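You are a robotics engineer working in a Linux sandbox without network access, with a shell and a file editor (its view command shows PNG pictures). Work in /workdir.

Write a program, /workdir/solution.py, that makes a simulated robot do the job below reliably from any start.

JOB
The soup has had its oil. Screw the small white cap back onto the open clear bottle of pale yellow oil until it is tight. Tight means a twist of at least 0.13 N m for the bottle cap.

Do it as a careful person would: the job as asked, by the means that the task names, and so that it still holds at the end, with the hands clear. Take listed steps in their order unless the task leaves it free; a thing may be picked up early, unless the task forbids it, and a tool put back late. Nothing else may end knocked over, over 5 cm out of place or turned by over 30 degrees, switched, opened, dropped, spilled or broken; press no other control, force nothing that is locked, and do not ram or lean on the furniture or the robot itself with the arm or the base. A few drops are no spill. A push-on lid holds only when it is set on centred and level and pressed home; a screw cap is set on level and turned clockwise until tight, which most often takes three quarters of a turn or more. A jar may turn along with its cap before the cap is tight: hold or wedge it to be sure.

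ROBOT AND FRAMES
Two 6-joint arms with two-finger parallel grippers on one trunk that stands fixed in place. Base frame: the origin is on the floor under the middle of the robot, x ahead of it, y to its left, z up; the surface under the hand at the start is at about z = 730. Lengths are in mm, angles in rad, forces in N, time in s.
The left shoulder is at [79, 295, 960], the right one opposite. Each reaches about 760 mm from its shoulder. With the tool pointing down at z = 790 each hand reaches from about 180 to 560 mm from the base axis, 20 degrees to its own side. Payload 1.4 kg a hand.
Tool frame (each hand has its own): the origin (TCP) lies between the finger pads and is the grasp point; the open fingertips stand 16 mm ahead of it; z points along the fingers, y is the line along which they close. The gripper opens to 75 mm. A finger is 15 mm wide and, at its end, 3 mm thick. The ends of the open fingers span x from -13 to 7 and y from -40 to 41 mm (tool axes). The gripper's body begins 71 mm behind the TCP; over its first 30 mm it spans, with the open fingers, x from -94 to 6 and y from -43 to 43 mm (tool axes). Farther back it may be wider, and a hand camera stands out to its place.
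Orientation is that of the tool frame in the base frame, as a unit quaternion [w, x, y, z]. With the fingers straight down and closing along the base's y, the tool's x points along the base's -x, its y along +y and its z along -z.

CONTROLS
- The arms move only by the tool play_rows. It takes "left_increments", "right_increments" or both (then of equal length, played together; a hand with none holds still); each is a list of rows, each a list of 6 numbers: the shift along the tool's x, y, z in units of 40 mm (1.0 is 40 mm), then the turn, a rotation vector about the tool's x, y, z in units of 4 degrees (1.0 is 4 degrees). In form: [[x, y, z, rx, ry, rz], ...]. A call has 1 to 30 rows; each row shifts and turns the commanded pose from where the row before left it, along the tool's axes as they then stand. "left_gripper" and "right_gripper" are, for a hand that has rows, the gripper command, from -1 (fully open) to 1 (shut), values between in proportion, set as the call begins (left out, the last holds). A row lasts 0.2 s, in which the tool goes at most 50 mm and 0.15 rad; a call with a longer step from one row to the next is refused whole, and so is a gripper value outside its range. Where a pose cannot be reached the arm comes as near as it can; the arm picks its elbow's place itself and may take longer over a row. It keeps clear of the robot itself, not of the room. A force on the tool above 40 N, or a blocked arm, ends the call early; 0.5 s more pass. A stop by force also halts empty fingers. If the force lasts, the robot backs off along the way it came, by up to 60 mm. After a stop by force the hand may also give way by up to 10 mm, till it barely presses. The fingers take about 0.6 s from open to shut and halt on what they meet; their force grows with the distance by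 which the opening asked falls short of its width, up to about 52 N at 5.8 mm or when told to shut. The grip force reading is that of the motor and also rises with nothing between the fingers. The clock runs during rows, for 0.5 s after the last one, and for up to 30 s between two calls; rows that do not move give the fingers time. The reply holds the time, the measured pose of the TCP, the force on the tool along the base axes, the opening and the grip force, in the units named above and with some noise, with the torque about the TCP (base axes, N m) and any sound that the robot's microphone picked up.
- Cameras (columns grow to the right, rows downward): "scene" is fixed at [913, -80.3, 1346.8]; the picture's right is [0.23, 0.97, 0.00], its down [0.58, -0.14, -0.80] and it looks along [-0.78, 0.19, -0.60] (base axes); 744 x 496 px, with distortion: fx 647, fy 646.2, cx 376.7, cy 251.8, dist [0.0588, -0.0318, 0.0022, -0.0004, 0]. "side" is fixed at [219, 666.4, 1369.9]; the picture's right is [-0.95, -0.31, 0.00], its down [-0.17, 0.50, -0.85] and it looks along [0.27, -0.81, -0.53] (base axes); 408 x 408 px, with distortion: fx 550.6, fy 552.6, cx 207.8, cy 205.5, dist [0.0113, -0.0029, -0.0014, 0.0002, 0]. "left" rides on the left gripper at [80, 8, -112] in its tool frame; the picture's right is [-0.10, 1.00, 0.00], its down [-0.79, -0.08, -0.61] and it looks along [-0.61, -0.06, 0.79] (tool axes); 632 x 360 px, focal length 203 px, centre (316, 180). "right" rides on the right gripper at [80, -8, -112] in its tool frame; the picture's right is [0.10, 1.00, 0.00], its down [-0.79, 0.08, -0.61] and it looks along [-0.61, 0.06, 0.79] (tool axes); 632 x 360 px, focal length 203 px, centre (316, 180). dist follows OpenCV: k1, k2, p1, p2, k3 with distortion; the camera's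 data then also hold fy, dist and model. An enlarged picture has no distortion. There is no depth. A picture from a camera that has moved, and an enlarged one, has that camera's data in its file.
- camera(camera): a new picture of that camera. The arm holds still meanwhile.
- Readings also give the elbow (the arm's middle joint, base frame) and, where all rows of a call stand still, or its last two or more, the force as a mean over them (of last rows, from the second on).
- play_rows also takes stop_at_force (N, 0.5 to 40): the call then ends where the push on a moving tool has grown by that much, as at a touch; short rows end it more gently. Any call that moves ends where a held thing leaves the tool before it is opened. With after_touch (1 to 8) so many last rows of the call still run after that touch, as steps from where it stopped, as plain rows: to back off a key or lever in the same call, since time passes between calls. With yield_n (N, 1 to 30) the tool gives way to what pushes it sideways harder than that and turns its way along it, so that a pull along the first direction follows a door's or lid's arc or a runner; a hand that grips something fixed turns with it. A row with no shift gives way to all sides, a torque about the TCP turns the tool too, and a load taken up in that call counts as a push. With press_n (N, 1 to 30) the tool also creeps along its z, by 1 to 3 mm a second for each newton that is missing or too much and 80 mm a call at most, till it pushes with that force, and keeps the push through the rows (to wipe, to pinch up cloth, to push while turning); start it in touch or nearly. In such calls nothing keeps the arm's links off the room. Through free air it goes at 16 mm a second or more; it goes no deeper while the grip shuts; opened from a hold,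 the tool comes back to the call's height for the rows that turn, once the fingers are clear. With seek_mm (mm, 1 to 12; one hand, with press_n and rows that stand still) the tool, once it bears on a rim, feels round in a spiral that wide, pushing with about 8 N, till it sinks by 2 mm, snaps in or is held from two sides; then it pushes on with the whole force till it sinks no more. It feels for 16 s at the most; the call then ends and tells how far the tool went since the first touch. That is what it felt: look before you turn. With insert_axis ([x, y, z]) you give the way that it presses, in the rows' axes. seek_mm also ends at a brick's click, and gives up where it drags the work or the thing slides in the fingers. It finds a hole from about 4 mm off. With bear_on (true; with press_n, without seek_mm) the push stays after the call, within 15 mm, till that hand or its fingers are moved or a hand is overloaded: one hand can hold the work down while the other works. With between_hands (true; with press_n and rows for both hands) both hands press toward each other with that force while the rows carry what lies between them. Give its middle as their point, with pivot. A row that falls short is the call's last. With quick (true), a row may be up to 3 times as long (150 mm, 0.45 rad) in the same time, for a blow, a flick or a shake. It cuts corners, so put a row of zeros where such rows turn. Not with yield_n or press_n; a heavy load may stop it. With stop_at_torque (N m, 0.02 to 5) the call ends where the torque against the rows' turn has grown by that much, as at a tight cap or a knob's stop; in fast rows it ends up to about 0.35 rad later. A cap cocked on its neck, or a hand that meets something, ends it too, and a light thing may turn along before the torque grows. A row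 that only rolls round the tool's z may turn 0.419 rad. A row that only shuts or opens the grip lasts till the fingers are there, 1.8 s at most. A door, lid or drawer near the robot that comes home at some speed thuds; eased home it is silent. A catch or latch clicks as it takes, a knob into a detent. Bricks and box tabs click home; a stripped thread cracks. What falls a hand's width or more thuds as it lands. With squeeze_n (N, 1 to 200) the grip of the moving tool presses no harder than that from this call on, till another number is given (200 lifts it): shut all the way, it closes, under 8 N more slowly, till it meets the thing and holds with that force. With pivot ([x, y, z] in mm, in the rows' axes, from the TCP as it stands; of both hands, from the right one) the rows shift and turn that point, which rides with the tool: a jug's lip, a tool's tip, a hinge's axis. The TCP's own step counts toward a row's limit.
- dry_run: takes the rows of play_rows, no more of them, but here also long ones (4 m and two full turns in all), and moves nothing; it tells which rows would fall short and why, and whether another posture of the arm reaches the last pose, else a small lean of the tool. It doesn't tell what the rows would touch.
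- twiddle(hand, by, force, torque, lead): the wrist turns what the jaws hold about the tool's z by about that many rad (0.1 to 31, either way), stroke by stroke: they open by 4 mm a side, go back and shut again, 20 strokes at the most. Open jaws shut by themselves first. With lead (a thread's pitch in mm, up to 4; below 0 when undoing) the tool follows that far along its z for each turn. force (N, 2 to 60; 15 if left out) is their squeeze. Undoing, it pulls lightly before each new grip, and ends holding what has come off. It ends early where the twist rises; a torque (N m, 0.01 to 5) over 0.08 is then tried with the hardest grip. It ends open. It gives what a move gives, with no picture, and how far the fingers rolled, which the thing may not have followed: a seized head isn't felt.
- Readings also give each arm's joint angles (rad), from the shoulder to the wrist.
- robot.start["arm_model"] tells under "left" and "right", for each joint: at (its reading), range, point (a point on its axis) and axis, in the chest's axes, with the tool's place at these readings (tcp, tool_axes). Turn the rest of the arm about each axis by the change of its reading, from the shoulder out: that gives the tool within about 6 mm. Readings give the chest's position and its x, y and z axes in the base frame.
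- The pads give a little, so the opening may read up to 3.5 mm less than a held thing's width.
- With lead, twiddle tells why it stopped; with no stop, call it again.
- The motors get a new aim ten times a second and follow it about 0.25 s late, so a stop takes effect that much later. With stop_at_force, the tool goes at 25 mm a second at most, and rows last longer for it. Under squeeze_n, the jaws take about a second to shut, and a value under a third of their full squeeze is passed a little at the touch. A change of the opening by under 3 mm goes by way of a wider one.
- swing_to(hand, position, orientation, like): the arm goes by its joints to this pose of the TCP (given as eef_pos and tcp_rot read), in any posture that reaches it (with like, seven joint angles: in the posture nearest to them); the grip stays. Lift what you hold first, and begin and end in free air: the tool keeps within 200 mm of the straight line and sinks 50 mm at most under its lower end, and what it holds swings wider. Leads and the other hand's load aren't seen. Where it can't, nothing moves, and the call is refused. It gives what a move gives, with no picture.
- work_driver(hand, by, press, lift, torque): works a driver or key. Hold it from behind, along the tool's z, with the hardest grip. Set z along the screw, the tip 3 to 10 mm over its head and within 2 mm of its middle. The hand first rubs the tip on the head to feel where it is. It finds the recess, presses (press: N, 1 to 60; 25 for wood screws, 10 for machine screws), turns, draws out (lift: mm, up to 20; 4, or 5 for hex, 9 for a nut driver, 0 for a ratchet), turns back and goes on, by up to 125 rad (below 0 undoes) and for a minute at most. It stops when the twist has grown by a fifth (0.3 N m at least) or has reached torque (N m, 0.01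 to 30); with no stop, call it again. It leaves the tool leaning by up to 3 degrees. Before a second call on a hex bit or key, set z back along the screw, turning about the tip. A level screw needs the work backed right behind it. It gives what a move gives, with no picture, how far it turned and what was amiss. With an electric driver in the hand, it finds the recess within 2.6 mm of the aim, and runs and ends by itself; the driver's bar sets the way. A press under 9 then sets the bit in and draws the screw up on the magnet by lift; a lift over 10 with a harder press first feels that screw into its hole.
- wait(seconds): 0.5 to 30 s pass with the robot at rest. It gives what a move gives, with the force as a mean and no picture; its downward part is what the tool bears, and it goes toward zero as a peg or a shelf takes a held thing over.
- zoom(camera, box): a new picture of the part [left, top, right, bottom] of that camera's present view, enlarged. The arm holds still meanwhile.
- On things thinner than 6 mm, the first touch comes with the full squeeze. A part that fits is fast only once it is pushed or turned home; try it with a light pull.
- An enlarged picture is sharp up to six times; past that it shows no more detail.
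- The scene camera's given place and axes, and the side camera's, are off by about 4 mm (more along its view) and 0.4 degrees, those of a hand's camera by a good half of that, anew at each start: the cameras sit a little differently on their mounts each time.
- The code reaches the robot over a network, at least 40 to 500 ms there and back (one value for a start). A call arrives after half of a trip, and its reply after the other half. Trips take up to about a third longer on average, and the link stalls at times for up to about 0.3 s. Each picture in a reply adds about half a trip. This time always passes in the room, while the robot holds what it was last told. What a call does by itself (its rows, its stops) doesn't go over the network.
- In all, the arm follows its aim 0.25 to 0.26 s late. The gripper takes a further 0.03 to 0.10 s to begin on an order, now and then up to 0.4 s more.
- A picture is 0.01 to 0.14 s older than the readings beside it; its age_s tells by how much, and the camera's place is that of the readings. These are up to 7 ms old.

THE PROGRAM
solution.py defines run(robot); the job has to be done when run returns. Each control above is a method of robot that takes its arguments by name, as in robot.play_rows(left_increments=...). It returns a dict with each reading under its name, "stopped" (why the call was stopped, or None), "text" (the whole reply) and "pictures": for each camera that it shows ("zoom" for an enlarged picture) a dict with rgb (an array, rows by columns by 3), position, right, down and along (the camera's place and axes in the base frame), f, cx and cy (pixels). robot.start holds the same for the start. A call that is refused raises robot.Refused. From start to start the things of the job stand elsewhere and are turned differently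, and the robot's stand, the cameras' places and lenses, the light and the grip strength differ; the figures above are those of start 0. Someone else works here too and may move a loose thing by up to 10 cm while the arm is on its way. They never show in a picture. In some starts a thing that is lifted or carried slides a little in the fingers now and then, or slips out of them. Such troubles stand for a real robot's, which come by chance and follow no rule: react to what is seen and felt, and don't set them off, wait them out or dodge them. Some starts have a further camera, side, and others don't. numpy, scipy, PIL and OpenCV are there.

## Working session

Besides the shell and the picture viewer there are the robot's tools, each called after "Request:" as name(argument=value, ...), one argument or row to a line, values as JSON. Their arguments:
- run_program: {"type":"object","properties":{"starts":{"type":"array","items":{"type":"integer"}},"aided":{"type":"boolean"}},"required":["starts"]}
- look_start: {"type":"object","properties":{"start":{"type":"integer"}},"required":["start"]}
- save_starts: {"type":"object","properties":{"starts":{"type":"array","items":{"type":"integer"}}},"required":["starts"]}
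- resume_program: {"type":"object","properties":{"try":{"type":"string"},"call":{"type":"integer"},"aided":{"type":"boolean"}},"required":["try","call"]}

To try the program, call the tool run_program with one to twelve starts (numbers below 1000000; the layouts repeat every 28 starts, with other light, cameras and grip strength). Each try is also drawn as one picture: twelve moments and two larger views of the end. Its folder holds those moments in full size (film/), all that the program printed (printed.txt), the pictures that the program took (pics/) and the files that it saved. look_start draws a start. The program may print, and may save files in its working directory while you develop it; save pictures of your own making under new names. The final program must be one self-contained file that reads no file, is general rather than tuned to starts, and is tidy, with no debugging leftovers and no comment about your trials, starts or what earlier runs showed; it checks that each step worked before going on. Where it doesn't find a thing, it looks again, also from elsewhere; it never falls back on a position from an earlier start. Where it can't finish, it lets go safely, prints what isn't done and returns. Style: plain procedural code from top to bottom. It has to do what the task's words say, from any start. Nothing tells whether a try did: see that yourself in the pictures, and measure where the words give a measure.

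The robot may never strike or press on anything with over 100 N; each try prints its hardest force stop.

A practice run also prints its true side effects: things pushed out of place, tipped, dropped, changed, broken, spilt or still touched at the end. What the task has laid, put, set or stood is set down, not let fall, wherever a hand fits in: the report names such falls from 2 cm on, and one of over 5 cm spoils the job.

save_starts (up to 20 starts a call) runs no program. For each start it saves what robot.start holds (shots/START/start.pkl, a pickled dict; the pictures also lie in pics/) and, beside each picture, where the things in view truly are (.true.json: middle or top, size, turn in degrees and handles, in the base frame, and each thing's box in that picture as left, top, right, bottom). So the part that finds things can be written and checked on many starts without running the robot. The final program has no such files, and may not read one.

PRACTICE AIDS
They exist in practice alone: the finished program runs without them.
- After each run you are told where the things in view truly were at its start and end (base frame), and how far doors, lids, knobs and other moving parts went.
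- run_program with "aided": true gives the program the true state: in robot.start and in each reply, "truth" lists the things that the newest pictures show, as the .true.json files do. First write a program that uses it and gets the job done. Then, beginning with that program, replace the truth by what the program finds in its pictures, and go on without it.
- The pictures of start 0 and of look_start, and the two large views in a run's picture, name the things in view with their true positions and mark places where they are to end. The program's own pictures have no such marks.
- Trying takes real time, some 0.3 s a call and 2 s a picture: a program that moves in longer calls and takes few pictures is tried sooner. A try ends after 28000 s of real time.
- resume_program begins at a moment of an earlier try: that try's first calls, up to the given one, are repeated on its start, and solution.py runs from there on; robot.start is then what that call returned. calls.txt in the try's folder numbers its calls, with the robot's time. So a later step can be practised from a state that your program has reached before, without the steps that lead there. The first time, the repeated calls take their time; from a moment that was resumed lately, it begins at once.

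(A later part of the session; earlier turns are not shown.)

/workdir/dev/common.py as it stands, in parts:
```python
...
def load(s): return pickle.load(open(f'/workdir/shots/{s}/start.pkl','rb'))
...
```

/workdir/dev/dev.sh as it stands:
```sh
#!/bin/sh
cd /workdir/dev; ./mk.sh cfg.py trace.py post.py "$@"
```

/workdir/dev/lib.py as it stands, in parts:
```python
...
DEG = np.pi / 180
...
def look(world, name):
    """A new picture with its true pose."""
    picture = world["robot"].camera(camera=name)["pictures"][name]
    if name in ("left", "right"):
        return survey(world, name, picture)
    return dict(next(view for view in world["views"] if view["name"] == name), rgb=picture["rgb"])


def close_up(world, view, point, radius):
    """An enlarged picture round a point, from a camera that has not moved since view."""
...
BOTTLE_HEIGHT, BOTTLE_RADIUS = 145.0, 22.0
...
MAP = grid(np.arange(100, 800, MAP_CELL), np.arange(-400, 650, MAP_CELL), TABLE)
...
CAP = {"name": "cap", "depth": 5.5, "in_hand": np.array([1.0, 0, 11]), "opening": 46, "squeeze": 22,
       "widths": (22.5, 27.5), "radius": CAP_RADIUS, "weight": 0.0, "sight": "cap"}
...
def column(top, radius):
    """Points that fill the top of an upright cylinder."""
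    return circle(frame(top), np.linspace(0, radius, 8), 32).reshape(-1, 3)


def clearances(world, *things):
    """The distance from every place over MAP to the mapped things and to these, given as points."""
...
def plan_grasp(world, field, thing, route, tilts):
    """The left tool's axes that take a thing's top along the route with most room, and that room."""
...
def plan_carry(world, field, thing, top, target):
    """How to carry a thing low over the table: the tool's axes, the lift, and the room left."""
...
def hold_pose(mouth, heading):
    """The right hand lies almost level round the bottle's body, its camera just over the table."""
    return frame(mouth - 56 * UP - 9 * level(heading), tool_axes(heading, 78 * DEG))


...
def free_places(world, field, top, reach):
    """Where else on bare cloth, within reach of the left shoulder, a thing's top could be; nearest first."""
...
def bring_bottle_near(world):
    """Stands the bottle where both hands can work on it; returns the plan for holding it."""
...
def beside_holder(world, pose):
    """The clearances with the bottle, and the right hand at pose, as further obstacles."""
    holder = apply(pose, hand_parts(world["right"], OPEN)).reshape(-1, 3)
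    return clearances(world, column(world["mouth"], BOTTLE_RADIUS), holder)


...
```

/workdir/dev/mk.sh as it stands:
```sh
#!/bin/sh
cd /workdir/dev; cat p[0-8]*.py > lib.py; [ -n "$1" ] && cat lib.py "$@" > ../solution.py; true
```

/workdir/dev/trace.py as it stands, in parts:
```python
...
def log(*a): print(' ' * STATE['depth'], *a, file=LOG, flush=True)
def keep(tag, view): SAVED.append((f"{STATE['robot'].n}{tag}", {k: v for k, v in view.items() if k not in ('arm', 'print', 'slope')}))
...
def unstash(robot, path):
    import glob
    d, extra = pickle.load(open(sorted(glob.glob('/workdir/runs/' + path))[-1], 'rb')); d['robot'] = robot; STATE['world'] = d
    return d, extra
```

```bash
cd /workdir/dev; cat p6*.py; cat cfg.py trace.py post.py; cat sum.py; ls ../runs | tail -30
```

```text
# ---------------------------------------------------------------- the table and what stands on it

MAP_CELL = 5.0
MAP = grid(np.arange(100, 800, MAP_CELL), np.arange(-400, 650, MAP_CELL), TABLE)
PLACES = grid(np.arange(200, 780, 1.0), np.arange(-300, 560, 1.0), TABLE)
TALLEST = 160
TRAY_HEIGHT = 20
SOUP_HEIGHT = 100


def balanced(view):
    """The picture's log colours, zero at the white of the cloth."""
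    logs = np.log(blur(view["rgb"].astype(np.float32), 0.7) + 15)
    table, seen = sample(view, logs, MAP[40:110, 30:140])
    table = table[seen] if seen.any() else logs.reshape(-1, 3)
    return logs - np.median(table[table[:, 1] >= np.percentile(table[:, 1], 70)], axis=0)


def disc(radius):
    return cv2.getStructuringElement(cv2.MORPH_ELLIPSE, (2 * int(radius) + 1,) * 2)


def pale(logs):
    return (logs[..., 1] > -0.9) & (logs[..., 1] - logs[..., 2] < 0.1)


def bare_cloth(view):
    """Where, on the CLOTH grid, the picture shows nothing but the flowered cloth."""
    logs, seen = sample(view, balanced(view), CLOTH)
    red, green, blue = logs.transpose(2, 0, 1)
    likely = seen & (green > -1.25) & (green - blue < 0.12)
    flowers = (likely & (np.minimum(red - green, 2 * (blue - green)) > 0.08)).astype(np.uint8)
    flowers = cv2.morphologyEx(flowers, cv2.MORPH_OPEN, disc(1))
    return cv2.morphologyEx(flowers, cv2.MORPH_CLOSE, disc(24 / CELL), borderValue=0) & likely


def largest(mask):
    labels = cv2.connectedComponents(mask.astype(np.uint8))[1]
    return mask & (labels == np.bincount(labels[mask], minlength=1).argmax())


def map_table(views):
    """How high the things on each cell of MAP may be, and which cells belong to the table.

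    Nothing reaches above a line of sight that ends on bare cloth.  The largest covered area is
    the tray, on which only what is coloured in every picture stands tall."""
    heights = np.arange(0, TALLEST, 5.0)[:, None, None]
    voxels = (MAP + heights[..., None] * UP).reshape(-1, MAP.shape[1], 3)
    shape, over_cloth, over_pale, coloured = (len(heights), *MAP.shape[:2]), False, 0, 0
    for view in views:
        eye, logs = view["pose"][:3, 3], balanced(view)
        ends = eye + (voxels - eye) * (eye[2] - TABLE) / np.maximum(eye[2] - voxels[..., 2:], 1)
        cells = ((ends - CLOTH[0, 0]) / CELL).astype(np.float32)
        over_cloth |= cv2.remap(bare_cloth(view), cells[..., 1], cells[..., 0], cv2.INTER_NEAREST) > 0
        white, seen = sample(view, cv2.erode(pale(logs).astype(np.float32), disc(1)), voxels)
        over_pale += seen & (white > 0.5)
        coloured += seen & (sample(view, logs[..., 0], voxels)[0] > -1.2)
    over_cloth = over_cloth.reshape(shape)
    cloth = cv2.morphologyEx(over_cloth[0].astype(np.uint8), cv2.MORPH_OPEN, disc(2))
    cloth &= largest(cv2.dilate(cloth, disc(5)) > 0)
    table = cv2.fillConvexPoly(np.zeros_like(cloth), cv2.convexHull(cv2.findNonZero(cloth)), 1) > 0
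    tops = np.where(over_cloth, heights, TALLEST).min(0) * (cv2.erode(table.astype(np.uint8), disc(3)) > 0)
    covered = cv2.morphologyEx((tops > 0).astype(np.uint8), cv2.MORPH_OPEN, disc(3)) > 0
    tops = np.where(cv2.dilate(largest(covered).astype(np.uint8), disc(2)) > 0, TRAY_HEIGHT * (tops > 0), tops) * covered
    over_pale, possible = over_pale.reshape(shape), (coloured >= 3).reshape(shape) & ~over_cloth
    solid = possible & (over_pale == 0)
    # A reflection on the soup is pale in one picture only.
    for k in range(int(SOUP_HEIGHT / 5) + 1):
        solid[k] |= cv2.morphologyEx((possible[k] & (over_pale[k] < 2)).astype(np.uint8), cv2.MORPH_OPEN, disc(14)) > 0
    tall = cv2.morphologyEx((solid * (heights + 10)).max(0) * table, cv2.MORPH_OPEN, disc(1))
    return np.maximum(tops, tall).astype(np.float32), table


def best_places(score, places, count, apart):
    found = []
    for _ in range(count):
        best = np.unravel_index(score.argmax(), score.shape)
        found.append(places[best].astype(float))
        score = np.where(np.linalg.norm(places - places[best], axis=2) < apart, -np.inf, score)
    return found


def likely_mouths(views, height):
    """Places of the mouth, best first: a dark ring at the bottle's height, with yellow oil under it."""
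    places, total = PLACES + height * UP, 0
    for view in views:
        logs = balanced(view)
        yellow = np.clip((logs[..., :2].min(2) - logs[..., 2] - 0.1) / 0.2, 0, 1) * (logs[..., 1] > -1.3)
        oil = np.mean([sample(view, yellow.astype(np.float32), PLACES + up * UP)[0] for up in (25, 50, 70)], 0)
        flat, seen = sample(view, np.log(view["rgb"].astype(np.float32) + 15), places)
        ring = cv2.dilate(mouth_measure(flat, 1.0), disc(4))
        total = total + seen * (np.clip(ring - 0.03, 0, 1) + 0.04 * np.minimum(blur(oil, 4), 0.5))
    return best_places(blur(total, 2), places, 4, 30)


def likely_caps(views, height):
    """Places of the cap's rim, best first."""
    places, total = PLACES + height * UP, 0
    for view in views:
        flat, seen = sample(view, balanced(view), places)
        middle = blur(flat, 4)
        white = seen & (middle[..., 1] > -0.7) & (tint(middle) > -0.25)
        total = total + cv2.dilate(np.clip(cap_measure(flat, 1.0), 0, 1) * white, disc(3))
    return best_places(blur(total, 2), places, 4, 30)


def without_robot(world, view):
    """The view with both arms, as they stand now, painted black."""
    rgb, parts = view["rgb"].copy(), []
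    for arm in (world["left"], world["right"]):
        joints = linkage(arm, arm["q"])[1][1:4, None] + np.mgrid[-50:50:3j, -50:50:3j, -50:50:3j].reshape(3, -1).T
        parts += [*apply(true_pose(arm), hand_parts(arm, arm["width"])), joints[:2], joints[1:]]
    for part in parts:
        ahead = rays_to(view["pose"], part.reshape(-1, 3))[:, 2] > 15
        if ahead.any():
            outline = cv2.convexHull(project(view, part.reshape(-1, 3)[ahead]).astype(np.int32))
            cv2.fillConvexPoly(rgb, outline, (0, 0, 0))
            cv2.polylines(rgb, [outline], True, (0, 0, 0), 7)
    return dict(view, rgb=rgb)



ENTER = ['close_bottle', 'hold_bottle', 'bring_bottle_near', 'bring_cap_near', 'take', 'carry', 'fetch_cap', 'seat_cap', 'tighten', 'put_bottle_back', 'cap_on_bottle']
LEAVE = ['plan_carry', 'cap_in_hand', 'try_on_neck']
STASH = ['bring_bottle_near', 'hold_bottle', 'fetch_cap', 'seat_cap', 'tighten', 'put_bottle_back']


import pickle, traceback, time, functools
np.set_printoptions(precision=1, suppress=True, linewidth=220)
LOG = open('log.txt', 'w'); SAVED = []; STATE = {'depth': 0, 'robot': None, 'world': None}
def log(*a): print(' ' * STATE['depth'], *a, file=LOG, flush=True)
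def keep(tag, view): SAVED.append((f"{STATE['robot'].n}{tag}", {k: v for k, v in view.items() if k not in ('arm', 'print', 'slope')}))
def brief(x):
    if isinstance(x, np.ndarray) and x.shape == (4, 4): return f'{x[:3, 3]}{brief(x[:3, :3])}'
    if isinstance(x, np.ndarray) and x.shape == (3, 3): return f'<h{np.arctan2(-x[0, 1], x[1, 1]) / DEG:.0f} t{np.arccos(np.clip(-x[2, 2], -1, 1)) / DEG:.0f}>'
    if isinstance(x, np.ndarray): return str(x) if x.size < 8 else '_'
    if isinstance(x, dict): return '' if 'robot' in x else x.get('hand') or x.get('name') or ' '.join(f'{k}={np.array(v) / DEG}' for k, v in x.items())
    if isinstance(x, (tuple, list)): return '(' + ' '.join(brief(y) for y in x[:4]) + ')'
    if isinstance(x, (float, np.floating)): return f'{x:.2f}'
    return str(x)
class Spy:
    def __init__(self, robot): self.robot, self.start, self.Refused, self.n, self.t = robot, robot.start, robot.Refused, 0, 0
    def __getattr__(self, name):
        def call(**k):
            r = getattr(self.robot, name)(**k); self.n += 1; self.t = r.get('t', self.t); self.last = r
            if name in ('camera', 'zoom'): return r
            extra = [l[:170] for l in r['text'].split('\n') if not l.startswith(('left_', 'right_', 'chest', 't:')) and 'joints allow' not in l]
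            if extra: log(f'#{self.n} !!', *extra[:3])
            if STATE.get('loud'): log(f'#{self.n}', brief(true_pose(STATE['world']['left'])), 'F', r['left_force'], 'Mz', r['left_moment'][2], r['right_moment'][2], 'w', r['left_grip_width'], r['right_eef_pos'])
            return r
        return call
def traced(name, enter=False):
    f = globals()[name]
    def g(*a, **k):
        if enter: log(f'#{STATE["robot"].n} t={STATE["robot"].t:.0f} {name}', *[brief(x) for x in a])
        if name in STASH: stash(STATE['world'], name, args=a[1:])
        STATE['depth'] += enter
        try: r = f(*a, **k)
        except Trouble as e:
            STATE['depth'] -= enter
            if not getattr(e, 'told', 0): e.told = 1; log(f'#{STATE["robot"].n} TROUBLE in', name, e)
            raise
        STATE['depth'] -= enter
        if not enter or r is not None: log(name, *([] if enter else [brief(x) for x in a]), '->', brief(r))
        return r
    globals()[name] = g
def watch(name, after):
    f = globals()[name]
    def g(*a, **k):
        r = f(*a, **k); after(r, *a, **k); return r
    globals()[name] = g
for n in ENTER: traced(n, True)
for n in LEAVE: traced(n)
def _m(tag):
    def after(r, view, guess, *a, **k): keep(tag, dict(view, guess=guess, found=r[0], share=r[1])); log(f'#{STATE["robot"].n} {tag} {guess} -> {r[0] - guess} share {r[1]:.2f}')
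    return after
watch('measure_cap', _m('cap')); watch('measure_mouth', _m('mouth'))
SIGHTS = {k: (*v[:2], globals()[v[2].__name__], *v[3:]) for k, v in SIGHTS.items()}
watch('make_world', lambda r, *a: STATE.update(world=r))
watch('map_table', lambda r, views: (SAVED.append(('map', dict(tops=r[0].copy(), table=r[1]))), [keep('over', v) for v in views]))
watch('survey', lambda r, w, n, p: r['matches'] < 40 and len(w['views']) > 1 and log('few matches', n, r['matches']))
watch('grip', lambda r, w, arm, o, s=200: o == 0 and s != 28 and log('grip', arm['hand'], s, '->', r))
watch('settle', lambda r, w, arm, g, within=1.4: np.linalg.norm(gap(true_pose(arm), g)[:3]) > within and log('settle left', gap(true_pose(arm), g)[:3]))
_run = run
def run(robot):
    STATE['robot'] = Spy(robot); t = time.time()
    try: (globals().get('job') or _run)(STATE['robot'])
    except Exception: log(traceback.format_exc()[-500:]); print('CRASH', traceback.format_exc()[-150:])
    log('end', STATE['robot'].n, STATE['robot'].t, 'real', round(time.time() - t))
    pickle.dump(SAVED, open('views.pkl', 'wb'))
def stash(w, name, **extra):
    pickle.dump(({k: v for k, v in w.items() if k != 'robot'}, extra), open(name + '.pkl', 'wb'))
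def unstash(robot, path):
    import glob
    d, extra = pickle.load(open(sorted(glob.glob('/workdir/runs/' + path))[-1], 'rb')); d['robot'] = robot; STATE['world'] = d
    return d, extra

_move = move
def move(world, arm, *g, **k):
    r = _move(world, arm, *g, **k)
    if k.get('turn') == 0.06: STATE['st'].append(f"{r['left_moment'][2]*100:.0f}/{-r['right_moment'][2]*100:.0f}")
    if k.get('shift') == 2.5: log('peck', rot(-world['stroke'][0] * UP) @ (apply(true_pose(arm), STATE['rim']) - world['mouth'] - RIM_HEIGHT * UP), 'F', r['left_force'][2])
    if arm['bears'] > 0 and np.linalg.norm(gap(g[-1], true_pose(arm))[:3]) > 5: log('loaded off', gap(g[-1], true_pose(arm))[:3], 'w', arm['width'])
    return r
_try = try_on_neck
def try_on_neck(w, rim, a): STATE['rim'] = rim; return _try(w, rim, a)
STATE['st'] = []
def _flush(w):
    if STATE['st']:
        l = STATE['robot'].last; log(f'#{STATE["robot"].n} stroke', true_pose(w['left'])[:3, 3] - w['mouth'], 'w', l['left_grip_width'], l['right_grip_width'], *STATE['st']); STATE['st'] = []
_grip = grip
def grip(w, *a): _flush(w); return _grip(w, *a)
watch('likeness', lambda r, *a: r < .9 and log('likeness', r))
watch('insist', lambda r, w, step, n: r or log('GAVE UP', step.__name__))
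# usage: sum.py runprefix : one line per start
import sys, glob, re
for d in sorted(glob.glob(f'/workdir/runs/{sys.argv[1]}_start*'), key=lambda d: int(d.split('start')[-1])):
    s=int(d.split('start')[-1]); L=open(d+'/log.txt').read().split('\n')
    f=lambda p: [l.strip() for l in L if re.search(p,l)]
    pecks=f('^ *peck'); last=f('stroke \[')
    print(f'== {s} (L{s%28})', 'carries', len(f(r't=\d+ carry')), 'pecks', len(pecks), pecks[-1][5:] if pecks else '', 'turn', [round(float(l.split('->')[1])*57.3) for l in f('tighten ->')], ' '.join(last[-1].split()[-5:]) if last else '', (f('^ end') or [''])[0])
    for l in f('TROUBLE|!!|GAVE|Error|likeness|loaded off|few matches'): print('    ', l[:170])
    low=[l for l in f('share') if 0.3<float(l.split()[-1])<0.55 or ('cap' in l and float(l.split()[-1])<0.55)]
    for l in low[:4]: print('    low', l)
025_start27
026_start27
027_start27
028_start27
029_start29
029_start32
029_start35
029_start45
029_start54
029_start58
029_start61
029_start64
029_start76
029_start87
029_start90
029_start93
030_start93
031_start93
032_start122
032_start151
032_start180
032_start209
032_start238
032_start267
032_start296
032_start326
032_start355
032_start385
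032_start414
032_start443
```

```bash
cd /workdir/runs; cat 032_start209/log.txt | cut -c1-200; echo ======; grep -n -B12 -A6 "loaded off" 032_start355/log.txt | cut -c1-200
```

```text
 #0 t=0 close_bottle 
  #10 cap [594.   90.  744.8] -> [-1.5  1.3  0.1] share 0.96
  #13 mouth [455.  98. 875.] -> [ 0.   1.6 -0.9] share 0.96
  #13 t=34 bring_bottle_near 
   plan_carry  _ bottle [455.   99.6 874.1] [400.   60.  874.1] -> (None 0 -inf)
   plan_carry  _ bottle [455.   99.6 874.1] [400.   40.  874.1] -> (<h-37 t0> 18 20)
   #13 t=34 take  bottle [455.   99.6 874.1] <h-37 t0>
    #18 mouth [455.   99.6 875. ] -> [-0.3 -0.3 -1.3] share 1.00
    grip left 10 -> 21.5
    grip left 45 -> 21.1
   take -> [454.7  99.2 873.7]
   #27 t=68 carry  [400.9  40.2 857.1]<h-37 t0> 18
    loaded off [ 1.3  1.9 14.9] w 19.8
  bring_bottle_near -> heading=55.0 stroke=[72.6  7.6]
  #34 t=80 bring_cap_near  heading=55.0 stroke=[72.6  7.6]
   plan_carry  _ cap [592.5  91.3 744.9] [500.  140.  744.9] -> (<h-71 t32> 18 20)
   #34 t=80 take  cap [592.5  91.3 744.9] <h-71 t32>
    #40 cap [592.5  91.3 744.8] -> [-0.2  0.1  0.4] share 0.76
    grip left 22 -> 24.8
   take -> [592.3  91.4 745.2]
   #46 t=102 carry  [496.1 145.6 747.8]<h-71 t32> 18
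  #51 t=109 hold_bottle  heading=55.0 stroke=[72.6  7.6]
   #55 mouth [400.  40. 875.] -> [ 3.9  5.4 -1.1] share 1.00
   grip right 10 -> 39.0
   grip right 200 -> 38.7
   #75 mouth [403.9  45.4 875. ] -> [ 1.8 -1.7 -1. ] share 1.00
  #75 t=145 fetch_cap 
   #75 t=145 take  cap [500.  140.  744.9] <h-20 t0>
    #80 cap [500.  140.  744.8] -> [-3.2 -3.1 -0.2] share 0.92
    grip left 22 -> 24.6
   take -> [496.8 136.9 744.6]
  #85 t=167 seat_cap 
   #90 cap [404.5  45.5 927.4] -> [ 2.  -1.7  0.1] share 0.72
   cap_in_hand  left [1.8 0.  4.9] -> [ 2.9 -2.5  4.8]
   #91 mouth [405.7  43.7 875. ] -> [-0.  -0.3 -1.3] share 0.96
   peck [ 0.5  0.  -9. ] F 1.7
   peck [ -1.    0.4 -11.5] F 7.2
   try_on_neck  [ 2.9 -2.5  4.8] 1.27 -> True
  seat_cap -> [405.   42.6 877. ]
  #94 t=185 tighten  [405.   42.6 877. ]
   #101 stroke [2.5 2.  8.4] w 24.5 38.7 6/-2 4/4 9/7 5/4 9/-0
   #110 stroke [0.7 0.2 4. ] w 24.4 38.5 3/5 5/-2 1/-0 8/6 7/7
   #121 stroke [-1.5 -0.   4.3] w 24.7 38.5 8/10 5/-1 8/2 6/6 11/3 7/-1 8/2
   #134 stroke [ 0.2 -0.   4.4] w 24.6 38.5 7/-0 10/3 9/4 6/7 6/-2 9/3 13/6 18/17 26/12
   #144 stroke [-1.4 -0.9  5. ] w 24.8 38.5 20/13 27/15 26/11 31/16 21/16 43/34
  tighten -> 4.85
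  #145 t=254 cap_on_bottle 
   #149 mouth [405.7  43.4 875. ] -> [-3.3 -7.1 -0. ] share 0.12
   #150 cap [405.7  43.4 878. ] -> [ 0.9 -1.8 -0.9] share 0.88
  cap_on_bottle -> [406.6  41.6 877.7]
 #150 t=256 put_bottle_back 
  #158 cap [406.6  41.6 878. ] -> [-2.   2.6 -0.7] share 0.85
  plan_carry  _ bottle [404.6  44.2 877.3] [454.7  99.2 877.3] -> (<h-37 t0> 18 20)
  #158 t=280 take  bottle [404.6  44.2 877.3] <h-37 t0>
   grip left 10 -> 25.1
   grip left 45 -> 24.7
  take -> [404.6  44.2 877.3]
  #170 t=300 carry  [453.8  98.6 868.5]<h-37 t0> 18
 end 177 310.1 real 1330
======
4-  #13 t=38 bring_bottle_near 
5-   plan_carry  _ bottle [414.5  24.7 875.3] [360.  100.  875.3] -> (<h-88 t0> 38 20)
6-   #13 t=38 take  bottle [414.5  24.7 875.3] <h-88 t0>
7-    #18 mouth [414.5  24.7 875. ] -> [-0.4  0.2  0.2] share 0.96
8-    grip left 10 -> 21.8
9-    grip left 45 -> 20.9
10-    grip left 10 -> 21.4
11-    grip left 45 -> 21.1
12-    grip left 10 -> 21.2
13-    grip left 45 -> 21.1
14-   take -> [414.1  24.9 875.2]
15-   #45 t=92 carry  [360.   98.6 860.8]<h-88 t0> 38
16:    loaded off [-0.6 -0.5 15.3] w 19.9
17-  bring_bottle_near -> heading=65.0 stroke=[81.3 16.3]
18-  #53 t=108 bring_cap_near  heading=65.0 stroke=[81.3 16.3]
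19-  #53 t=108 hold_bottle  heading=65.0 stroke=[81.3 16.3]
20-   #57 mouth [360. 100. 875.] -> [-0.8 -3.5 -0.9] share 1.00
21-   grip right 10 -> 38.2
22-   grip right 200 -> 37.8
```

```bash
cd /workdir/runs; head -50 032_start122/log.txt | cut -c1-200
```

```text
 #0 t=0 close_bottle 
  #10 cap [586.   88.  744.8] -> [2.3 1.2 0.5] share 0.82
  #13 mouth [ 346. -103.  875.] -> [2.2 4.2 0. ] share 0.60
  #13 t=31 bring_bottle_near 
   plan_carry  _ bottle [348.2 -98.8 875. ] [460. 140. 875.] -> (<h-104 t24> 38 20)
   #13 t=31 take  bottle [348.2 -98.8 875. ] <h-104 t24>
    #18 mouth [348.2 -98.8 875. ] -> [ 0.1 -3.   0.4] share 0.99
    grip left 10 -> 21.6
    grip left 45 -> 21.4
   take -> [ 348.2 -101.8  875.4]
   #29 t=67 carry  [460.3 140.9 856.6]<h-104 t24> 38
    loaded off [-1.   1.2 -5.2] w 21.4
  bring_bottle_near -> heading=50.0 stroke=[68.2  3.2]
  #35 t=79 bring_cap_near  heading=50.0 stroke=[68.2  3.2]
  #35 TROUBLE in bring_cap_near the left hand has no room to take the cap
 #36 t=83 close_bottle 
  #46 cap [586.   88.  744.8] -> [0.8 0.9 0.6] share 0.88
  #49 mouth [456. 133. 875.] -> [ 0.   1.3 -1. ] share 0.97
  #49 t=116 bring_bottle_near 
  bring_bottle_near -> heading=35.0 stroke=[ 52.3 -12.7]
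  #49 t=116 bring_cap_near  heading=35.0 stroke=[ 52.3 -12.7]
   plan_carry  _ cap [586.8  88.9 745.4] [520.  220.  745.4] -> (<h-62 t32> 18 20)
   #49 t=116 take  cap [586.8  88.9 745.4] <h-62 t32>
    #54 cap [586.8  88.9 744.8] -> [ 0.9 -0.4  0.2] share 0.78
    grip left 22 -> 25.1
   take -> [587.8  88.4 745. ]
   #58 t=147 carry  [515.2 224.7 747.6]<h-62 t32> 18
  #63 t=155 hold_bottle  heading=35.0 stroke=[ 52.3 -12.7]
   #67 mouth [456.  134.3 875. ] -> [ 0.3 -0.2 -0.9] share 1.00
   grip right 10 -> 42.5
   grip right 200 -> 42.0
   #86 mouth [456.3 134.1 875. ] -> [-0.4 -0.3 -0.7] share 1.00
  #86 t=192 fetch_cap 
   #86 t=192 take  cap [520.  220.  745.4] <h-10 t0>
    #91 cap [520.  220.  744.8] -> [-1.1 -3.8  0.9] share 0.97
    grip left 22 -> 24.9
   take -> [518.9 216.2 745.7]
  #97 t=215 seat_cap 
   #102 cap [458.3 135.  928.9] -> [-0.4 -0.1 -0.4] share 0.78
   cap_in_hand  left [ 1.5 -0.   5.1] -> [1.8 0.3 5.5]
   #103 mouth [455.9 133.8 875. ] -> [ 0.2  0.6 -0.8] share 1.00
   peck [ 1.  -1.1 -2. ] F 5.4
   peck [-0.3  0.1 -8.1] F -0.4
   peck [  1.2  -0.7 -11.8] F 6.5
   try_on_neck  [1.8 0.3 5.5] 0.91 -> True
  seat_cap -> [457.3 135.  877.2]
  #108 t=234 tighten  [457.3 135.  877.2]
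   #115 stroke [ 1.5 -0.7  8.9] w 24.8 41.8 6/-0 9/3 13/11 10/5 10/10
   #124 stroke [ 0.5 -1.   6.9] w 24.8 41.8 6/2 6/2 8/1 7/7 13/7
   #136 stroke [-0.7 -1.1  6.9] w 24.8 41.8 6/-0 7/-1 11/3 8/3 10/6 7/1 7/-0
```

```bash
cd /workdir/runs; ls 032_start209 032_start209/film; sed -n 25,36p 032_start209/calls.txt | cut -c1-260; cat 032_start209/printed.txt | cut -c1-300; sed -n 43,54p 032_start355/calls.txt | cut -c1-200
```

```text
032_start209:
bring_bottle_near.pkl
calls.txt
fetch_cap.pkl
film
film.png
hold_bottle.pkl
log.txt
pics
printed.txt
put_bottle_back.pkl
seat_cap.pkl
solution.py
tighten.pkl
views.pkl

032_start209/film:
00_0s.png
01_22s.png
02_57s.png
03_73s.png
04_92s.png
05_119s.png
06_129s.png
07_156s.png
08_185s.png
09_219s.png
10_277s.png
11_310s.png
25 65.3 s play_rows
26 66.7 s play_rows
27 67.5 s play_rows
28 69.3 s play_rows
29 71.2 s play_rows
30 72.5 s play_rows
31 74.5 s play_rows
32 76.8 s play_rows
33 79.2 s play_rows
34 80.5 s play_rows
35 85.2 s play_rows
36 86.5 s play_rows
The cap is on and tight.
43 89.8 s play_rows
44 91.2 s play_rows
45 92.1 s play_rows
46 94.2 s play_rows
47 95.5 s play_rows
48 97.5 s play_rows
49 99.6 s play_rows
50 101.7 s play_rows
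51 103.9 s play_rows
52 106.4 s play_rows
53 107.9 s play_rows
54 110.0 s play_rows
```

```bash
cd /workdir/dev; cat e15.py; cat > e16.py <<'EOF'


def job(robot):
    w, _ = unstash(robot, '032_start209/bring_bottle_near.pkl')
    STATE['loud'] = 1
    bring_bottle_near(w)
    keep('side', look(w, 'scene'))
EOF
./dev.sh e16.py
```

```text
def job(robot):
    world, _ = unstash(robot, '029_start93/hold_bottle.pkl')
    arm = world["left"]
    for h in ('left', 'right'): note_reading(world[h], robot.start)
    b = arm['read']
    r = robot.swing_to(hand='left', position=list(b[:3, 3]), orientation=list(robot.start['left_tcp_rot']), like=robot.start['left_joint angles'])
    note_reading(arm, r); arm['aim'] = b
    look(world, 'left')
    pose = raised(grasp_pose(CAP, np.array([587.7, 89, 745]), tool_axes(-42 * DEG, 24 * DEG)), 10)
    global play
    _play = play
    def play(w, a, aims, **k):
        r = _play(w, a, aims, **k)
        log(len(aims), 'off', gap(pose, true_pose(a))[:3], 'miss', (joint_path(a, [pose])[0] - a['q']) * 1e3, 'lead', present_lead(a) * 1e3); return r
    for k in range(4):
        move(world, arm, leaned(arm, raised(pose, 48)))
        move(world, arm, leaned(arm, raised(pose, 30)), raised(pose, 8), shift=10)
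        move(world, arm, pose, shift=4)
        log('settle')
        try: settle(world, arm, pose)
        except Trouble: log('T')
        pose = frame(pose[:3, 3] + [1.5, 0, 0], pose[:3, :3])
```

Request:
resume_program(
  try="032_start209",
  call=13,
)

```text
start 209: the program ran to its end; ended at 73 s after 21 calls; force stops 0; side effects: none; picture: runs/033_start209/film.png
truly, at the start (base frame, mm): almond oil bottle middle [451.0, 98.0, 802.0], turned -149.0 degrees; salt shaker middle [410.0, 370.0, 774.0], turned 100.0 degrees; marrow piece middle [461.0, -191.0, 825.0], turned 90.0 degrees; green pepper piece middle [489.0, -152.0, 824.0], turned 90.0 degrees; cabbage piece middle [505.0, -124.0, 825.0], turned 90.0 degrees; tomato piece middle [484.0, -194.0, 821.0], turned 90.0 degrees; onion piece middle [521.0, -105.0, 823.0], turned 90.0 degrees; marrow piece middle [500.0, -173.0, 823.0], turned 90.0 degrees; cabbage piece middle [518.0, -150.0, 825.0], turned 90.0 degrees; onion piece middle [528.0, -130.0, 823.0], turned 90.0 degrees; green pepper piece middle [520.0, -164.0, 825.0], turned 90.0 degrees; pepper shaker middle [400.0, 450.0, 774.0], turned 70.0 degrees; bottle cap middle [453.0, -305.0, 867.0], turned 87.0 degrees; marrow piece middle [498.0, -231.0, 824.0], turned 90.0 degrees; marrow piece middle [536.0, -160.0, 825.0], turned 90.0 degrees; marrow piece middle [558.0, -92.0, 825.0], turned 90.0 degrees
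truly, at the end (base frame, mm): almond oil bottle middle [399.0, 40.0, 802.0], turned -149.0 degrees; bottle cap middle [453.0, -305.0, 867.0], turned 87.0 degrees; onion piece middle [521.0, -105.0, 823.0], turned 90.0 degrees; cabbage piece middle [505.0, -124.0, 825.0], turned 90.0 degrees; marrow piece middle [558.0, -92.0, 825.0], turned 90.0 degrees; green pepper piece middle [489.0, -152.0, 824.0], turned 90.0 degrees; onion piece middle [528.0, -130.0, 823.0], turned 90.0 degrees; pumpkin piece middle [556.0, -112.0, 822.0], turned 90.0 degrees; cabbage piece middle [518.0, -150.0, 825.0], turned 90.0 degrees; bottle cap middle [590.0, 90.0, 738.0], turned 90.0 degrees; marrow piece middle [500.0, -173.0, 823.0], turned 90.0 degrees; green pepper piece middle [520.0, -164.0, 825.0], turned 90.0 degrees; tomato piece middle [551.0, -140.0, 822.0], turned 90.0 degrees; marrow piece middle [461.0, -191.0, 825.0], turned 90.0 degrees; marrow piece middle [536.0, -160.0, 825.0], turned 90.0 degrees; olive oil bottle middle [453.0, -305.0, 804.0], turned 87.0 degrees
```

```bash
cd /workdir/runs; cat 033_start209/log.txt | cut -c1-200
```

```text
 #0 t=0 bring_bottle_near 
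  plan_carry  _ bottle [455.   99.6 874.1] [400.   60.  874.1] -> (None 0 -inf)
  plan_carry  _ bottle [455.   99.6 874.1] [400.   40.  874.1] -> (<h-37 t0> 18 20)
  #0 t=0 take  bottle [455.   99.6 874.1] <h-37 t0>
   #1 [408.9  76.  989.6]<h-60 t8> F [2.1, -1.9, 1.6] Mz -0.01 0.01 w 56.2 [322.0, -346.1, 1009.6]
   #2 [409.3  75.4 989.5]<h-60 t8> F [0.6, -1.3, 1.5] Mz 0.04 0.04 w 56.2 [322.0, -346.1, 1009.6]
   #3 [456.9 100.4 946.8]<h-37 t9> F [-7.4, 4.0, -3.3] Mz 0.0 0.06 w 56.2 [321.9, -346.1, 1009.6]
   #5 mouth [455.   99.6 875. ] -> [-0.8  0.2 -1.3] share 1.00
   #6 [453.   99.8 904.1]<h-37 t3> F [0.7, 0.0, 0.6] Mz -0.03 0.0 w 56.2 [321.8, -346.1, 1009.7]
   #7 [454.   99.7 862.5]<h-37 t0> F [-0.3, -0.2, 0.4] Mz -0.01 0.02 w 56.2 [321.8, -346.1, 1009.7]
   #8 [453.5  98.9 855. ]<h-37 t0> F [-8.7, 5.2, -2.1] Mz -0.02 0.05 w 34.8 [321.8, -346.1, 1009.7]
   #9 [453.   99.2 854.2]<h-37 t0> F [-2.8, 2.5, 0.2] Mz -0.06 0.04 w 22.9 [321.8, -346.1, 1009.7]
   #10 [453.3  98.8 854.3]<h-37 t0> F [-2.2, 0.5, -0.2] Mz -0.02 0.06 w 21.5 [321.8, -346.1, 1009.7]
   #11 [453.6  99.4 854.4]<h-37 t0> F [-1.6, 1.3, 0.4] Mz 0.0 0.01 w 21.5 [321.7, -346.1, 1009.7]
   grip left 10 -> 21.5
   #12 [453.6  99.4 854.4]<h-37 t0> F [1.1, 0.9, 0.5] Mz -0.03 0.02 w 21.4 [321.7, -346.1, 1009.7]
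   #13 [453.8  99.4 854.3]<h-37 t0> F [0.8, -0.7, 0.9] Mz 0.0 0.06 w 21.4 [321.7, -346.1, 1009.7]
   grip left 45 -> 21.4
  take -> [454.2  99.8 873.7]
  #13 t=60 carry  [399.7  39.7 854.3]<h-37 t0> 18
   #14 [453.8  99.4 854.3]<h-37 t0> F [-0.7, -0.5, -2.7] Mz 0.0 0.0 w 20.1 [321.7, -346.1, 1009.7]
   #15 [454.1 100.  873.4]<h-37 t0> F [10.0, -7.2, 1.0] Mz -0.05 -0.01 w 20.1 [321.6, -346.1, 1009.7]
   #16 [400.4  39.6 873.7]<h-37 t1> F [3.4, -2.0, 9.4] Mz 0.03 0.01 w 20.1 [321.6, -346.1, 1009.7]
   loaded off [ 0.1  0.  15.7] w 20.1
   #17 [399.8  39.7 872. ]<h-37 t1> F [4.1, -3.0, 11.8] Mz 0.01 0.04 w 20.1 [321.6, -346.1, 1009.8]
   #18 [399.8  41.1 871.5]<h-37 t1> F [3.9, -2.3, 12.1] Mz 0.05 0.0 w 20.1 [321.6, -345.9, 1009.7]
   #19 [398.7  40.  871.4]<h-37 t1> F [-2.5, 2.9, 9.8] Mz 0.05 0.0 w 20.1 [321.6, -345.9, 1009.7]
   #20 [400.2  42.5 871. ]<h-37 t1> F [-0.7, 0.8, 0.5] Mz 0.0 0.02 w 56.3 [321.6, -345.9, 1009.7]
 bring_bottle_near -> heading=55.0 stroke=[72.6  7.6]
 end 21 72.8 real 114
```

```bash
cd /workdir/dev; cat > e16.py <<'EOF'


def job(robot):
    w, _ = unstash(robot, '032_start209/bring_bottle_near.pkl')
    global play
    _play = play
    def play(ww, a, aims, **k):
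        before = a['aim']
        r = _play(ww, a, aims, **k)
        if 'load' in ww:
            log(len(aims), 'aim', before[:3, 3], '->', a['aim'][:3, 3], 'read', a['read'][:3, 3], r['stopped'], r['text'].replace('\n', ' | ')[:700])
            v = look(ww, 'scene'); keep('z', close_up(ww, v, np.array([430., 70, 810]), 110))
        return r
    bring_bottle_near(w)
EOF
./dev.sh e16.py
```

```text
(no output)
```

Request:
resume_program(
  try="032_start209",
  call=13,
)

```text
start 209: the program ran to its end; ended at 72 s after 27 calls; force stops 0; side effects: none; picture: runs/034_start209/film.png
truly, at the start (base frame, mm): almond oil bottle middle [451.0, 98.0, 802.0], turned -149.0 degrees; salt shaker middle [410.0, 370.0, 774.0], turned 100.0 degrees; marrow piece middle [461.0, -191.0, 825.0], turned 90.0 degrees; green pepper piece middle [489.0, -152.0, 824.0], turned 90.0 degrees; cabbage piece middle [505.0, -124.0, 825.0], turned 90.0 degrees; tomato piece middle [484.0, -194.0, 821.0], turned 90.0 degrees; onion piece middle [521.0, -105.0, 823.0], turned 90.0 degrees; marrow piece middle [500.0, -173.0, 823.0], turned 90.0 degrees; cabbage piece middle [518.0, -150.0, 825.0], turned 90.0 degrees; onion piece middle [528.0, -130.0, 823.0], turned 90.0 degrees; green pepper piece middle [520.0, -164.0, 825.0], turned 90.0 degrees; pepper shaker middle [400.0, 450.0, 774.0], turned 70.0 degrees; bottle cap middle [453.0, -305.0, 867.0], turned 87.0 degrees; marrow piece middle [498.0, -231.0, 824.0], turned 90.0 degrees; marrow piece middle [536.0, -160.0, 825.0], turned 90.0 degrees; marrow piece middle [558.0, -92.0, 825.0], turned 90.0 degrees
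truly, at the end (base frame, mm): almond oil bottle middle [396.0, 41.0, 802.0], turned -149.0 degrees; bottle cap middle [453.0, -305.0, 867.0], turned 87.0 degrees; onion piece middle [521.0, -105.0, 823.0], turned 90.0 degrees; cabbage piece middle [505.0, -124.0, 825.0], turned 90.0 degrees; marrow piece middle [558.0, -92.0, 825.0], turned 90.0 degrees; green pepper piece middle [489.0, -152.0, 824.0], turned 90.0 degrees; onion piece middle [528.0, -130.0, 823.0], turned 90.0 degrees; pumpkin piece middle [556.0, -112.0, 822.0], turned 90.0 degrees; cabbage piece middle [518.0, -150.0, 825.0], turned 90.0 degrees; bottle cap middle [590.0, 90.0, 738.0], turned 90.0 degrees; marrow piece middle [500.0, -173.0, 823.0], turned 90.0 degrees; green pepper piece middle [520.0, -164.0, 825.0], turned 90.0 degrees; tomato piece middle [551.0, -140.0, 822.0], turned 90.0 degrees; marrow piece middle [461.0, -191.0, 825.0], turned 90.0 degrees; marrow piece middle [536.0, -160.0, 825.0], turned 90.0 degrees; tomato piece middle [484.0, -194.0, 821.0], turned 90.0 degrees
```

```bash
cd /workdir/runs; cat 034_start209/log.txt | cut -c1-520; cat /workdir/dev/sv.py
```

```text
 #0 t=0 bring_bottle_near 
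  plan_carry  _ bottle [455.   99.6 874.1] [400.   60.  874.1] -> (None 0 -inf)
  plan_carry  _ bottle [455.   99.6 874.1] [400.   40.  874.1] -> (<h-37 t0> 18 20)
  #0 t=0 take  bottle [455.   99.6 874.1] <h-37 t0>
   #5 mouth [455.   99.6 875. ] -> [-0.2 -0.1 -1.3] share 1.00
   grip left 10 -> 21.6
   grip left 45 -> 21.1
  take -> [454.8  99.4 873.7]
  #14 t=64 carry  [400.1  40.7 854.9]<h-37 t0> 18
   3 aim [448.5  96.7 858.6] -> [450.   95.9 887.1] read [448.3  96.9 873.1] None t: 65.5 | left_eef_pos: [448.3, 96.9, 873.1] | left_tcp_rot: [-0.002, 0.339, 0.941, -0.012] | left_force: [-3.7, 2.7, -3.6] | left_moment: [-0.03, 0.0, -0.03] | left_grip_width: 21.1 | left_grip_force: 47.3 | left_joint angles: [0.492, 0.916, 0.0, 0.922, 1.306, 1.546, -0.197] | left_elbow: [261.6, 189.6, 1122.3] | right_eef_pos: [321.8, -346.0, 1009.6] | right_tcp_rot: [-0.022, -0.038, 0.999, -0.009] | right_force: [2.2, -0.1, -0.2] |
   6 aim [450.   95.9 887.1] -> [393.1  37.3 883.9] read [391.9  37.4 874. ] None t: 67.6 | left_eef_pos: [391.9, 37.4, 874.0] | left_tcp_rot: [-0.005, 0.339, 0.941, -0.012] | left_force: [6.9, -4.6, -0.9] | left_moment: [-0.04, 0.12, -0.02] | left_grip_width: 21.1 | left_grip_force: 47.1 | left_joint angles: [0.661, 0.84, 0.0, 1.058, 1.246, 1.545, -0.031] | left_elbow: [231.2, 166.3, 1135.4] | right_eef_pos: [321.8, -346.0, 1009.7] | right_tcp_rot: [-0.022, -0.038, 0.999, -0.009] | right_force: [2.6, -0.2, 0.6] | 
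   3 aim [393.1  37.3 883.9] -> [393.4  41.5 857. ] read [393.5  38.8 860. ] None t: 69.0 | left_eef_pos: [393.5, 38.8, 860.0] | left_tcp_rot: [-0.003, 0.337, 0.941, -0.011] | left_force: [2.2, -1.8, 1.7] | left_moment: [-0.09, -0.01, 0.01] | left_grip_width: 21.1 | left_grip_force: 47.4 | left_joint angles: [0.658, 0.846, 0.0, 1.103, 1.192, 1.548, -0.03] | left_elbow: [231.3, 169.2, 1135.9] | right_eef_pos: [321.6, -345.9, 1009.6] | right_tcp_rot: [-0.022, -0.038, 0.999, -0.009] | right_force: [2.1, 0.5, 0.2] | ri
   2 aim [393.4  41.5 857. ] -> [392.4  40.7 849.7] read [393.3  38.2 859.3] None t: 70.3 | left_eef_pos: [393.3, 38.2, 859.3] | left_tcp_rot: [-0.003, 0.338, 0.941, -0.011] | left_force: [-3.7, 3.7, 4.4] | left_moment: [-0.12, -0.03, -0.01] | left_grip_width: 21.1 | left_grip_force: 47.5 | left_joint angles: [0.66, 0.846, 0.0, 1.105, 1.19, 1.548, -0.03] | left_elbow: [230.9, 168.1, 1135.6] | right_eef_pos: [321.6, -345.9, 1009.6] | right_tcp_rot: [-0.022, -0.038, 0.999, -0.009] | right_force: [2.6, 0.1, 0.4] | rig
 bring_bottle_near -> heading=55.0 stroke=[72.6  7.6]
 end 27 71.9 real 130
# usage: sv.py run cols scale tag-substring...
import sys
from common import *
d=sorted(glob.glob('/workdir/runs/*'+sys.argv[1]))[-1]; V=pickle.load(open(d+'/views.pkl','rb'))
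import re
ims=[]; sc=float(sys.argv[3])
for t,v in V:
    if any(re.search(p,t) for p in sys.argv[4:]):
        i=(255*(v['rgb']/255.)**0.75).astype(np.uint8); k=sc*632/i.shape[1]; i=cv2.resize(i,None,fx=k,fy=k,interpolation=cv2.INTER_AREA); cv2.putText(i,t,(4,16),0,0.55,(255,255,0),2); ims.append(i)
sheet(ims,int(sys.argv[2]),'/workdir/v/a.png'); print(d,len(ims))
```

```bash
cd /workdir/dev; cat common.py | head -30; cat > t17.py <<'EOF'
from common import *
import time
w, _ = pickle.load(open('/workdir/runs/032_start122/bring_bottle_near.pkl','rb'))
w['mouth'] = np.array([460,140,875.]); cap = w['cap']
later = beside_holder(w, hold_pose(w['mouth'], 50*DEG))
field = clearances(w, column(w["mouth"], BOTTLE_RADIUS))
print(plan_grasp(w, later, CAP, [cap], [0])[1])
for place in free_places(w, later, cap, 470):
    r = plan_grasp(w, later, CAP, [place], [0])[1]
    print(place[:2], round(r,1), plan_carry(w, field, CAP, cap, place)[1:] if r > 18 else '', end='; ')
im = cv2.applyColorMap(np.clip(w['tops']*1.6,0,255).astype(np.uint8), cv2.COLORMAP_JET)[...,::-1]
im = cv2.resize(im[::-1, ::-1].copy(), None, fx=4, fy=4, interpolation=cv2.INTER_NEAREST)
from PIL import Image; Image.fromarray(im).save('/workdir/v/a.png')
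EOF
./mk.sh; python3 t17.py
```

```text
import pickle, json, numpy as np, cv2, os, glob
def load(s): return pickle.load(open(f'/workdir/shots/{s}/start.pkl','rb'))
def truth(s):
    T={}
    for f in glob.glob(f'/workdir/shots/{s}/pics/*.true.json'):
        cam=f.split('_')[-1].split('.')[0]
        for t in json.load(open(f))['things']:
            k=(t['name'],tuple(t['centre']))
            T.setdefault(k,dict(t,boxes={}))['boxes'][cam]=t.get('box')
    return list(T.values())
def sheet(ims,cols,name):
    h=max(i.shape[0] for i in ims); w=max(i.shape[1] for i in ims)
    rows=(len(ims)+cols-1)//cols
    S=np.zeros((rows*h,cols*w,3),np.uint8)
    for k,i in enumerate(ims):
        S[k//cols*h:k//cols*h+i.shape[0],k%cols*w:k%cols*w+i.shape[1]]=i
    cv2.imwrite(name,S[:,:,::-1])
def project(c,P):
    d=np.asarray(P,float)-c['position']
    z=d@c['along']; zz=np.maximum(z,1e-3); x=d@c['right']/zz; y=d@c['down']/zz
    if c.get('dist') is not None:
        k1,k2,p1,p2,k3=c['dist']; r=np.minimum(x*x+y*y,1.5); s=1+r*(k1+r*(k2+r*k3))
        x,y=x*s+2*p1*x*y+p2*(r+2*x*x),y*s+p1*(r+2*y*y)+2*p2*x*y
    return np.stack([c['f']*x+c['cx']-.5,c.get('fy',c['f'])*y+c['cy']-.5],-1)
def topview(c,z=730,x=(200,900),y=(-600,600),s=1.5):
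    X,Y=np.meshgrid(np.arange(x[0],x[1],s),np.arange(y[0],y[1],s),indexing='ij')
    uv=project(c,np.stack([X,Y,np.full_like(X,z)],-1)).astype(np.float32)
    return cv2.remap(c['rgb'],uv[...,0],uv[...,1],cv2.INTER_LINEAR)Traceback (most recent call last):
  File "/workdir/dev/t17.py", line 5, in <module>
    later = beside_holder(w, hold_pose(w['mouth'], 50*DEG))
            ^^^^^^^^^^^^^
NameError: name 'beside_holder' is not defined
```

```bash
cd /workdir/dev; sed -i '1s/.*/from common import *\nfrom lib import */' t17.py; python3 t17.py
```

```text
-inf
[520. 220.] 20 (18, np.float64(15.519366974119139)); [500. 220.] 20 (18, np.float64(4.626693102212298)); [520. 240.] 20 (18, np.float64(18.58186087416585)); [480. 220.] 20 (18, np.float64(-7.267724905147324)); [500. 240.] 20 (18, np.float64(10.922616274571265)); [460. 220.] 15.6 ; [520. 260.] 20 (18, 20); [480. 240.] 20 (18, np.float64(6.130301918024406)); [500. 260.] 20 (18, np.float64(12.788359816276639)); [440. 220.] 12.2 ; [460. 240.] 20 (18, np.float64(6.163840936478201)); [480. 260.] 20 (18, np.float64(4.253372884723281)); [520. 280.] 20 (18, np.float64(14.129850344172056)); [500. 280.] 20 (18, np.float64(14.352376540384167)); [440. 240.] 20 (18, np.float64(-5.061635308962803)); [420. 220.] 12.7 ; [460. 260.] 20 (18, np.float64(6.306517885682297)); [480. 280.] 20 (18, np.float64(6.809197542079288)); [520. 300.] 18.2 (18, np.float64(2.8421090110526133)); [420. 240.] 20 (18, np.float64(-6.5626033158502874)); [440. 260.] 20 (18, np.float64(-8.451030423810714)); [400. 220.] 12.5 ; [500. 300.] 20 (18, np.float64(7.076170306062011)); [460. 280.] 20 (18, np.float64(-1.6019288829864504)); [480. 300.] 20 (18, np.float64(8.127300129648061)); [420. 260.] 20 (18, np.float64(-7.19019295059269)); [400. 240.] 20 (0, -inf);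 [440. 280.] 20 (18, np.float64(-1.3931551759355898)); [380. 220.] 19.9 (0, -inf); [460. 300.] 20 (18, np.float64(3.9881365743885224)); [400. 260.] 20 (18, np.float64(-12.987564124346676)); [420. 280.] 20 (18, np.float64(-7.757201147479995)); [480. 320.] 18.7 (18, np.float64(1.6687120227857124)); [380. 240.] 20 (0, -inf); [440. 300.] 20 (18, np.float64(-4.274987903730221)); [400. 280.] 20 (18, np.float64(-9.909280097919071)); [380. 260.] 20 (0, -inf); [380. 280.] 20 (18, np.float64(-13.88294128649971)); [400. 300.] 19.8 (18, np.float64(-7.810278756093041)); [380. 300.] 20 (18, np.float64(-13.746484936558854)); 
```

View /workdir/v/a.png

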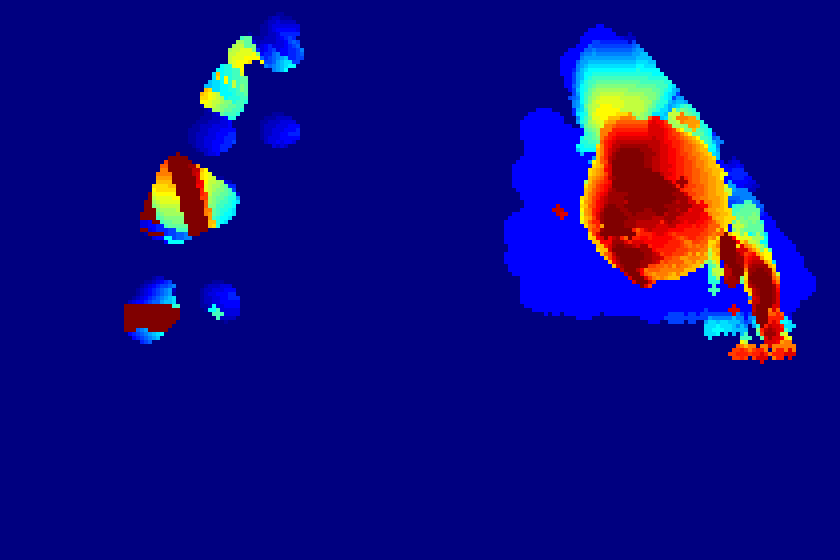

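```bash
cd /workdir/dev; cat > t17.py <<'EOF'
from common import *
from lib import *
w, _ = pickle.load(open('/workdir/runs/032_start122/bring_bottle_near.pkl','rb'))
V = pickle.load(open('/workdir/runs/032_start122/views.pkl','rb'))
m = [v for t,v in V if t=='map'][0]
w['tops'], w['table'] = m['tops'].copy(), m['table']
for top, radius in ((np.array([348,-99,0]), 36), (w["cap"], 28)):
    w["tops"][np.linalg.norm((MAP - top)[..., :2], axis=2) < radius] = 0
w['mouth'] = np.array([460,140,875.]); cap = w['cap']
later = beside_holder(w, hold_pose(w['mouth'], 50*DEG))
field = clearances(w, column(w["mouth"], BOTTLE_RADIUS))
for place in free_places(w, later, cap, 470)[:8]:
    r = plan_grasp(w, later, CAP, [place], [0])[1]
    print(place[:2], round(r,1), plan_carry(w, field, CAP, cap, place)[1:] if r > 18 else '', end='; ')
im = cv2.applyColorMap(np.clip(w['tops']*1.6,0,255).astype(np.uint8), cv2.COLORMAP_JET)[...,::-1]
im = cv2.resize(im[::-1, ::-1].copy(), None, fx=4, fy=4, interpolation=cv2.INTER_NEAREST)
from PIL import Image; Image.fromarray(im).save('/workdir/v/a.png')
EOF
python3 t17.py
```

```text
[520. 220.] 15.5 ; [500. 220.] 12.6 ; [480. 220.] 5.1 ; [460. 220.] 6.2 ; [440. 220.] -3.0 ; [420. 220.] -4.4 ; [420. 240.] -5.3 ; [400. 220.] -4.9 ; 
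```

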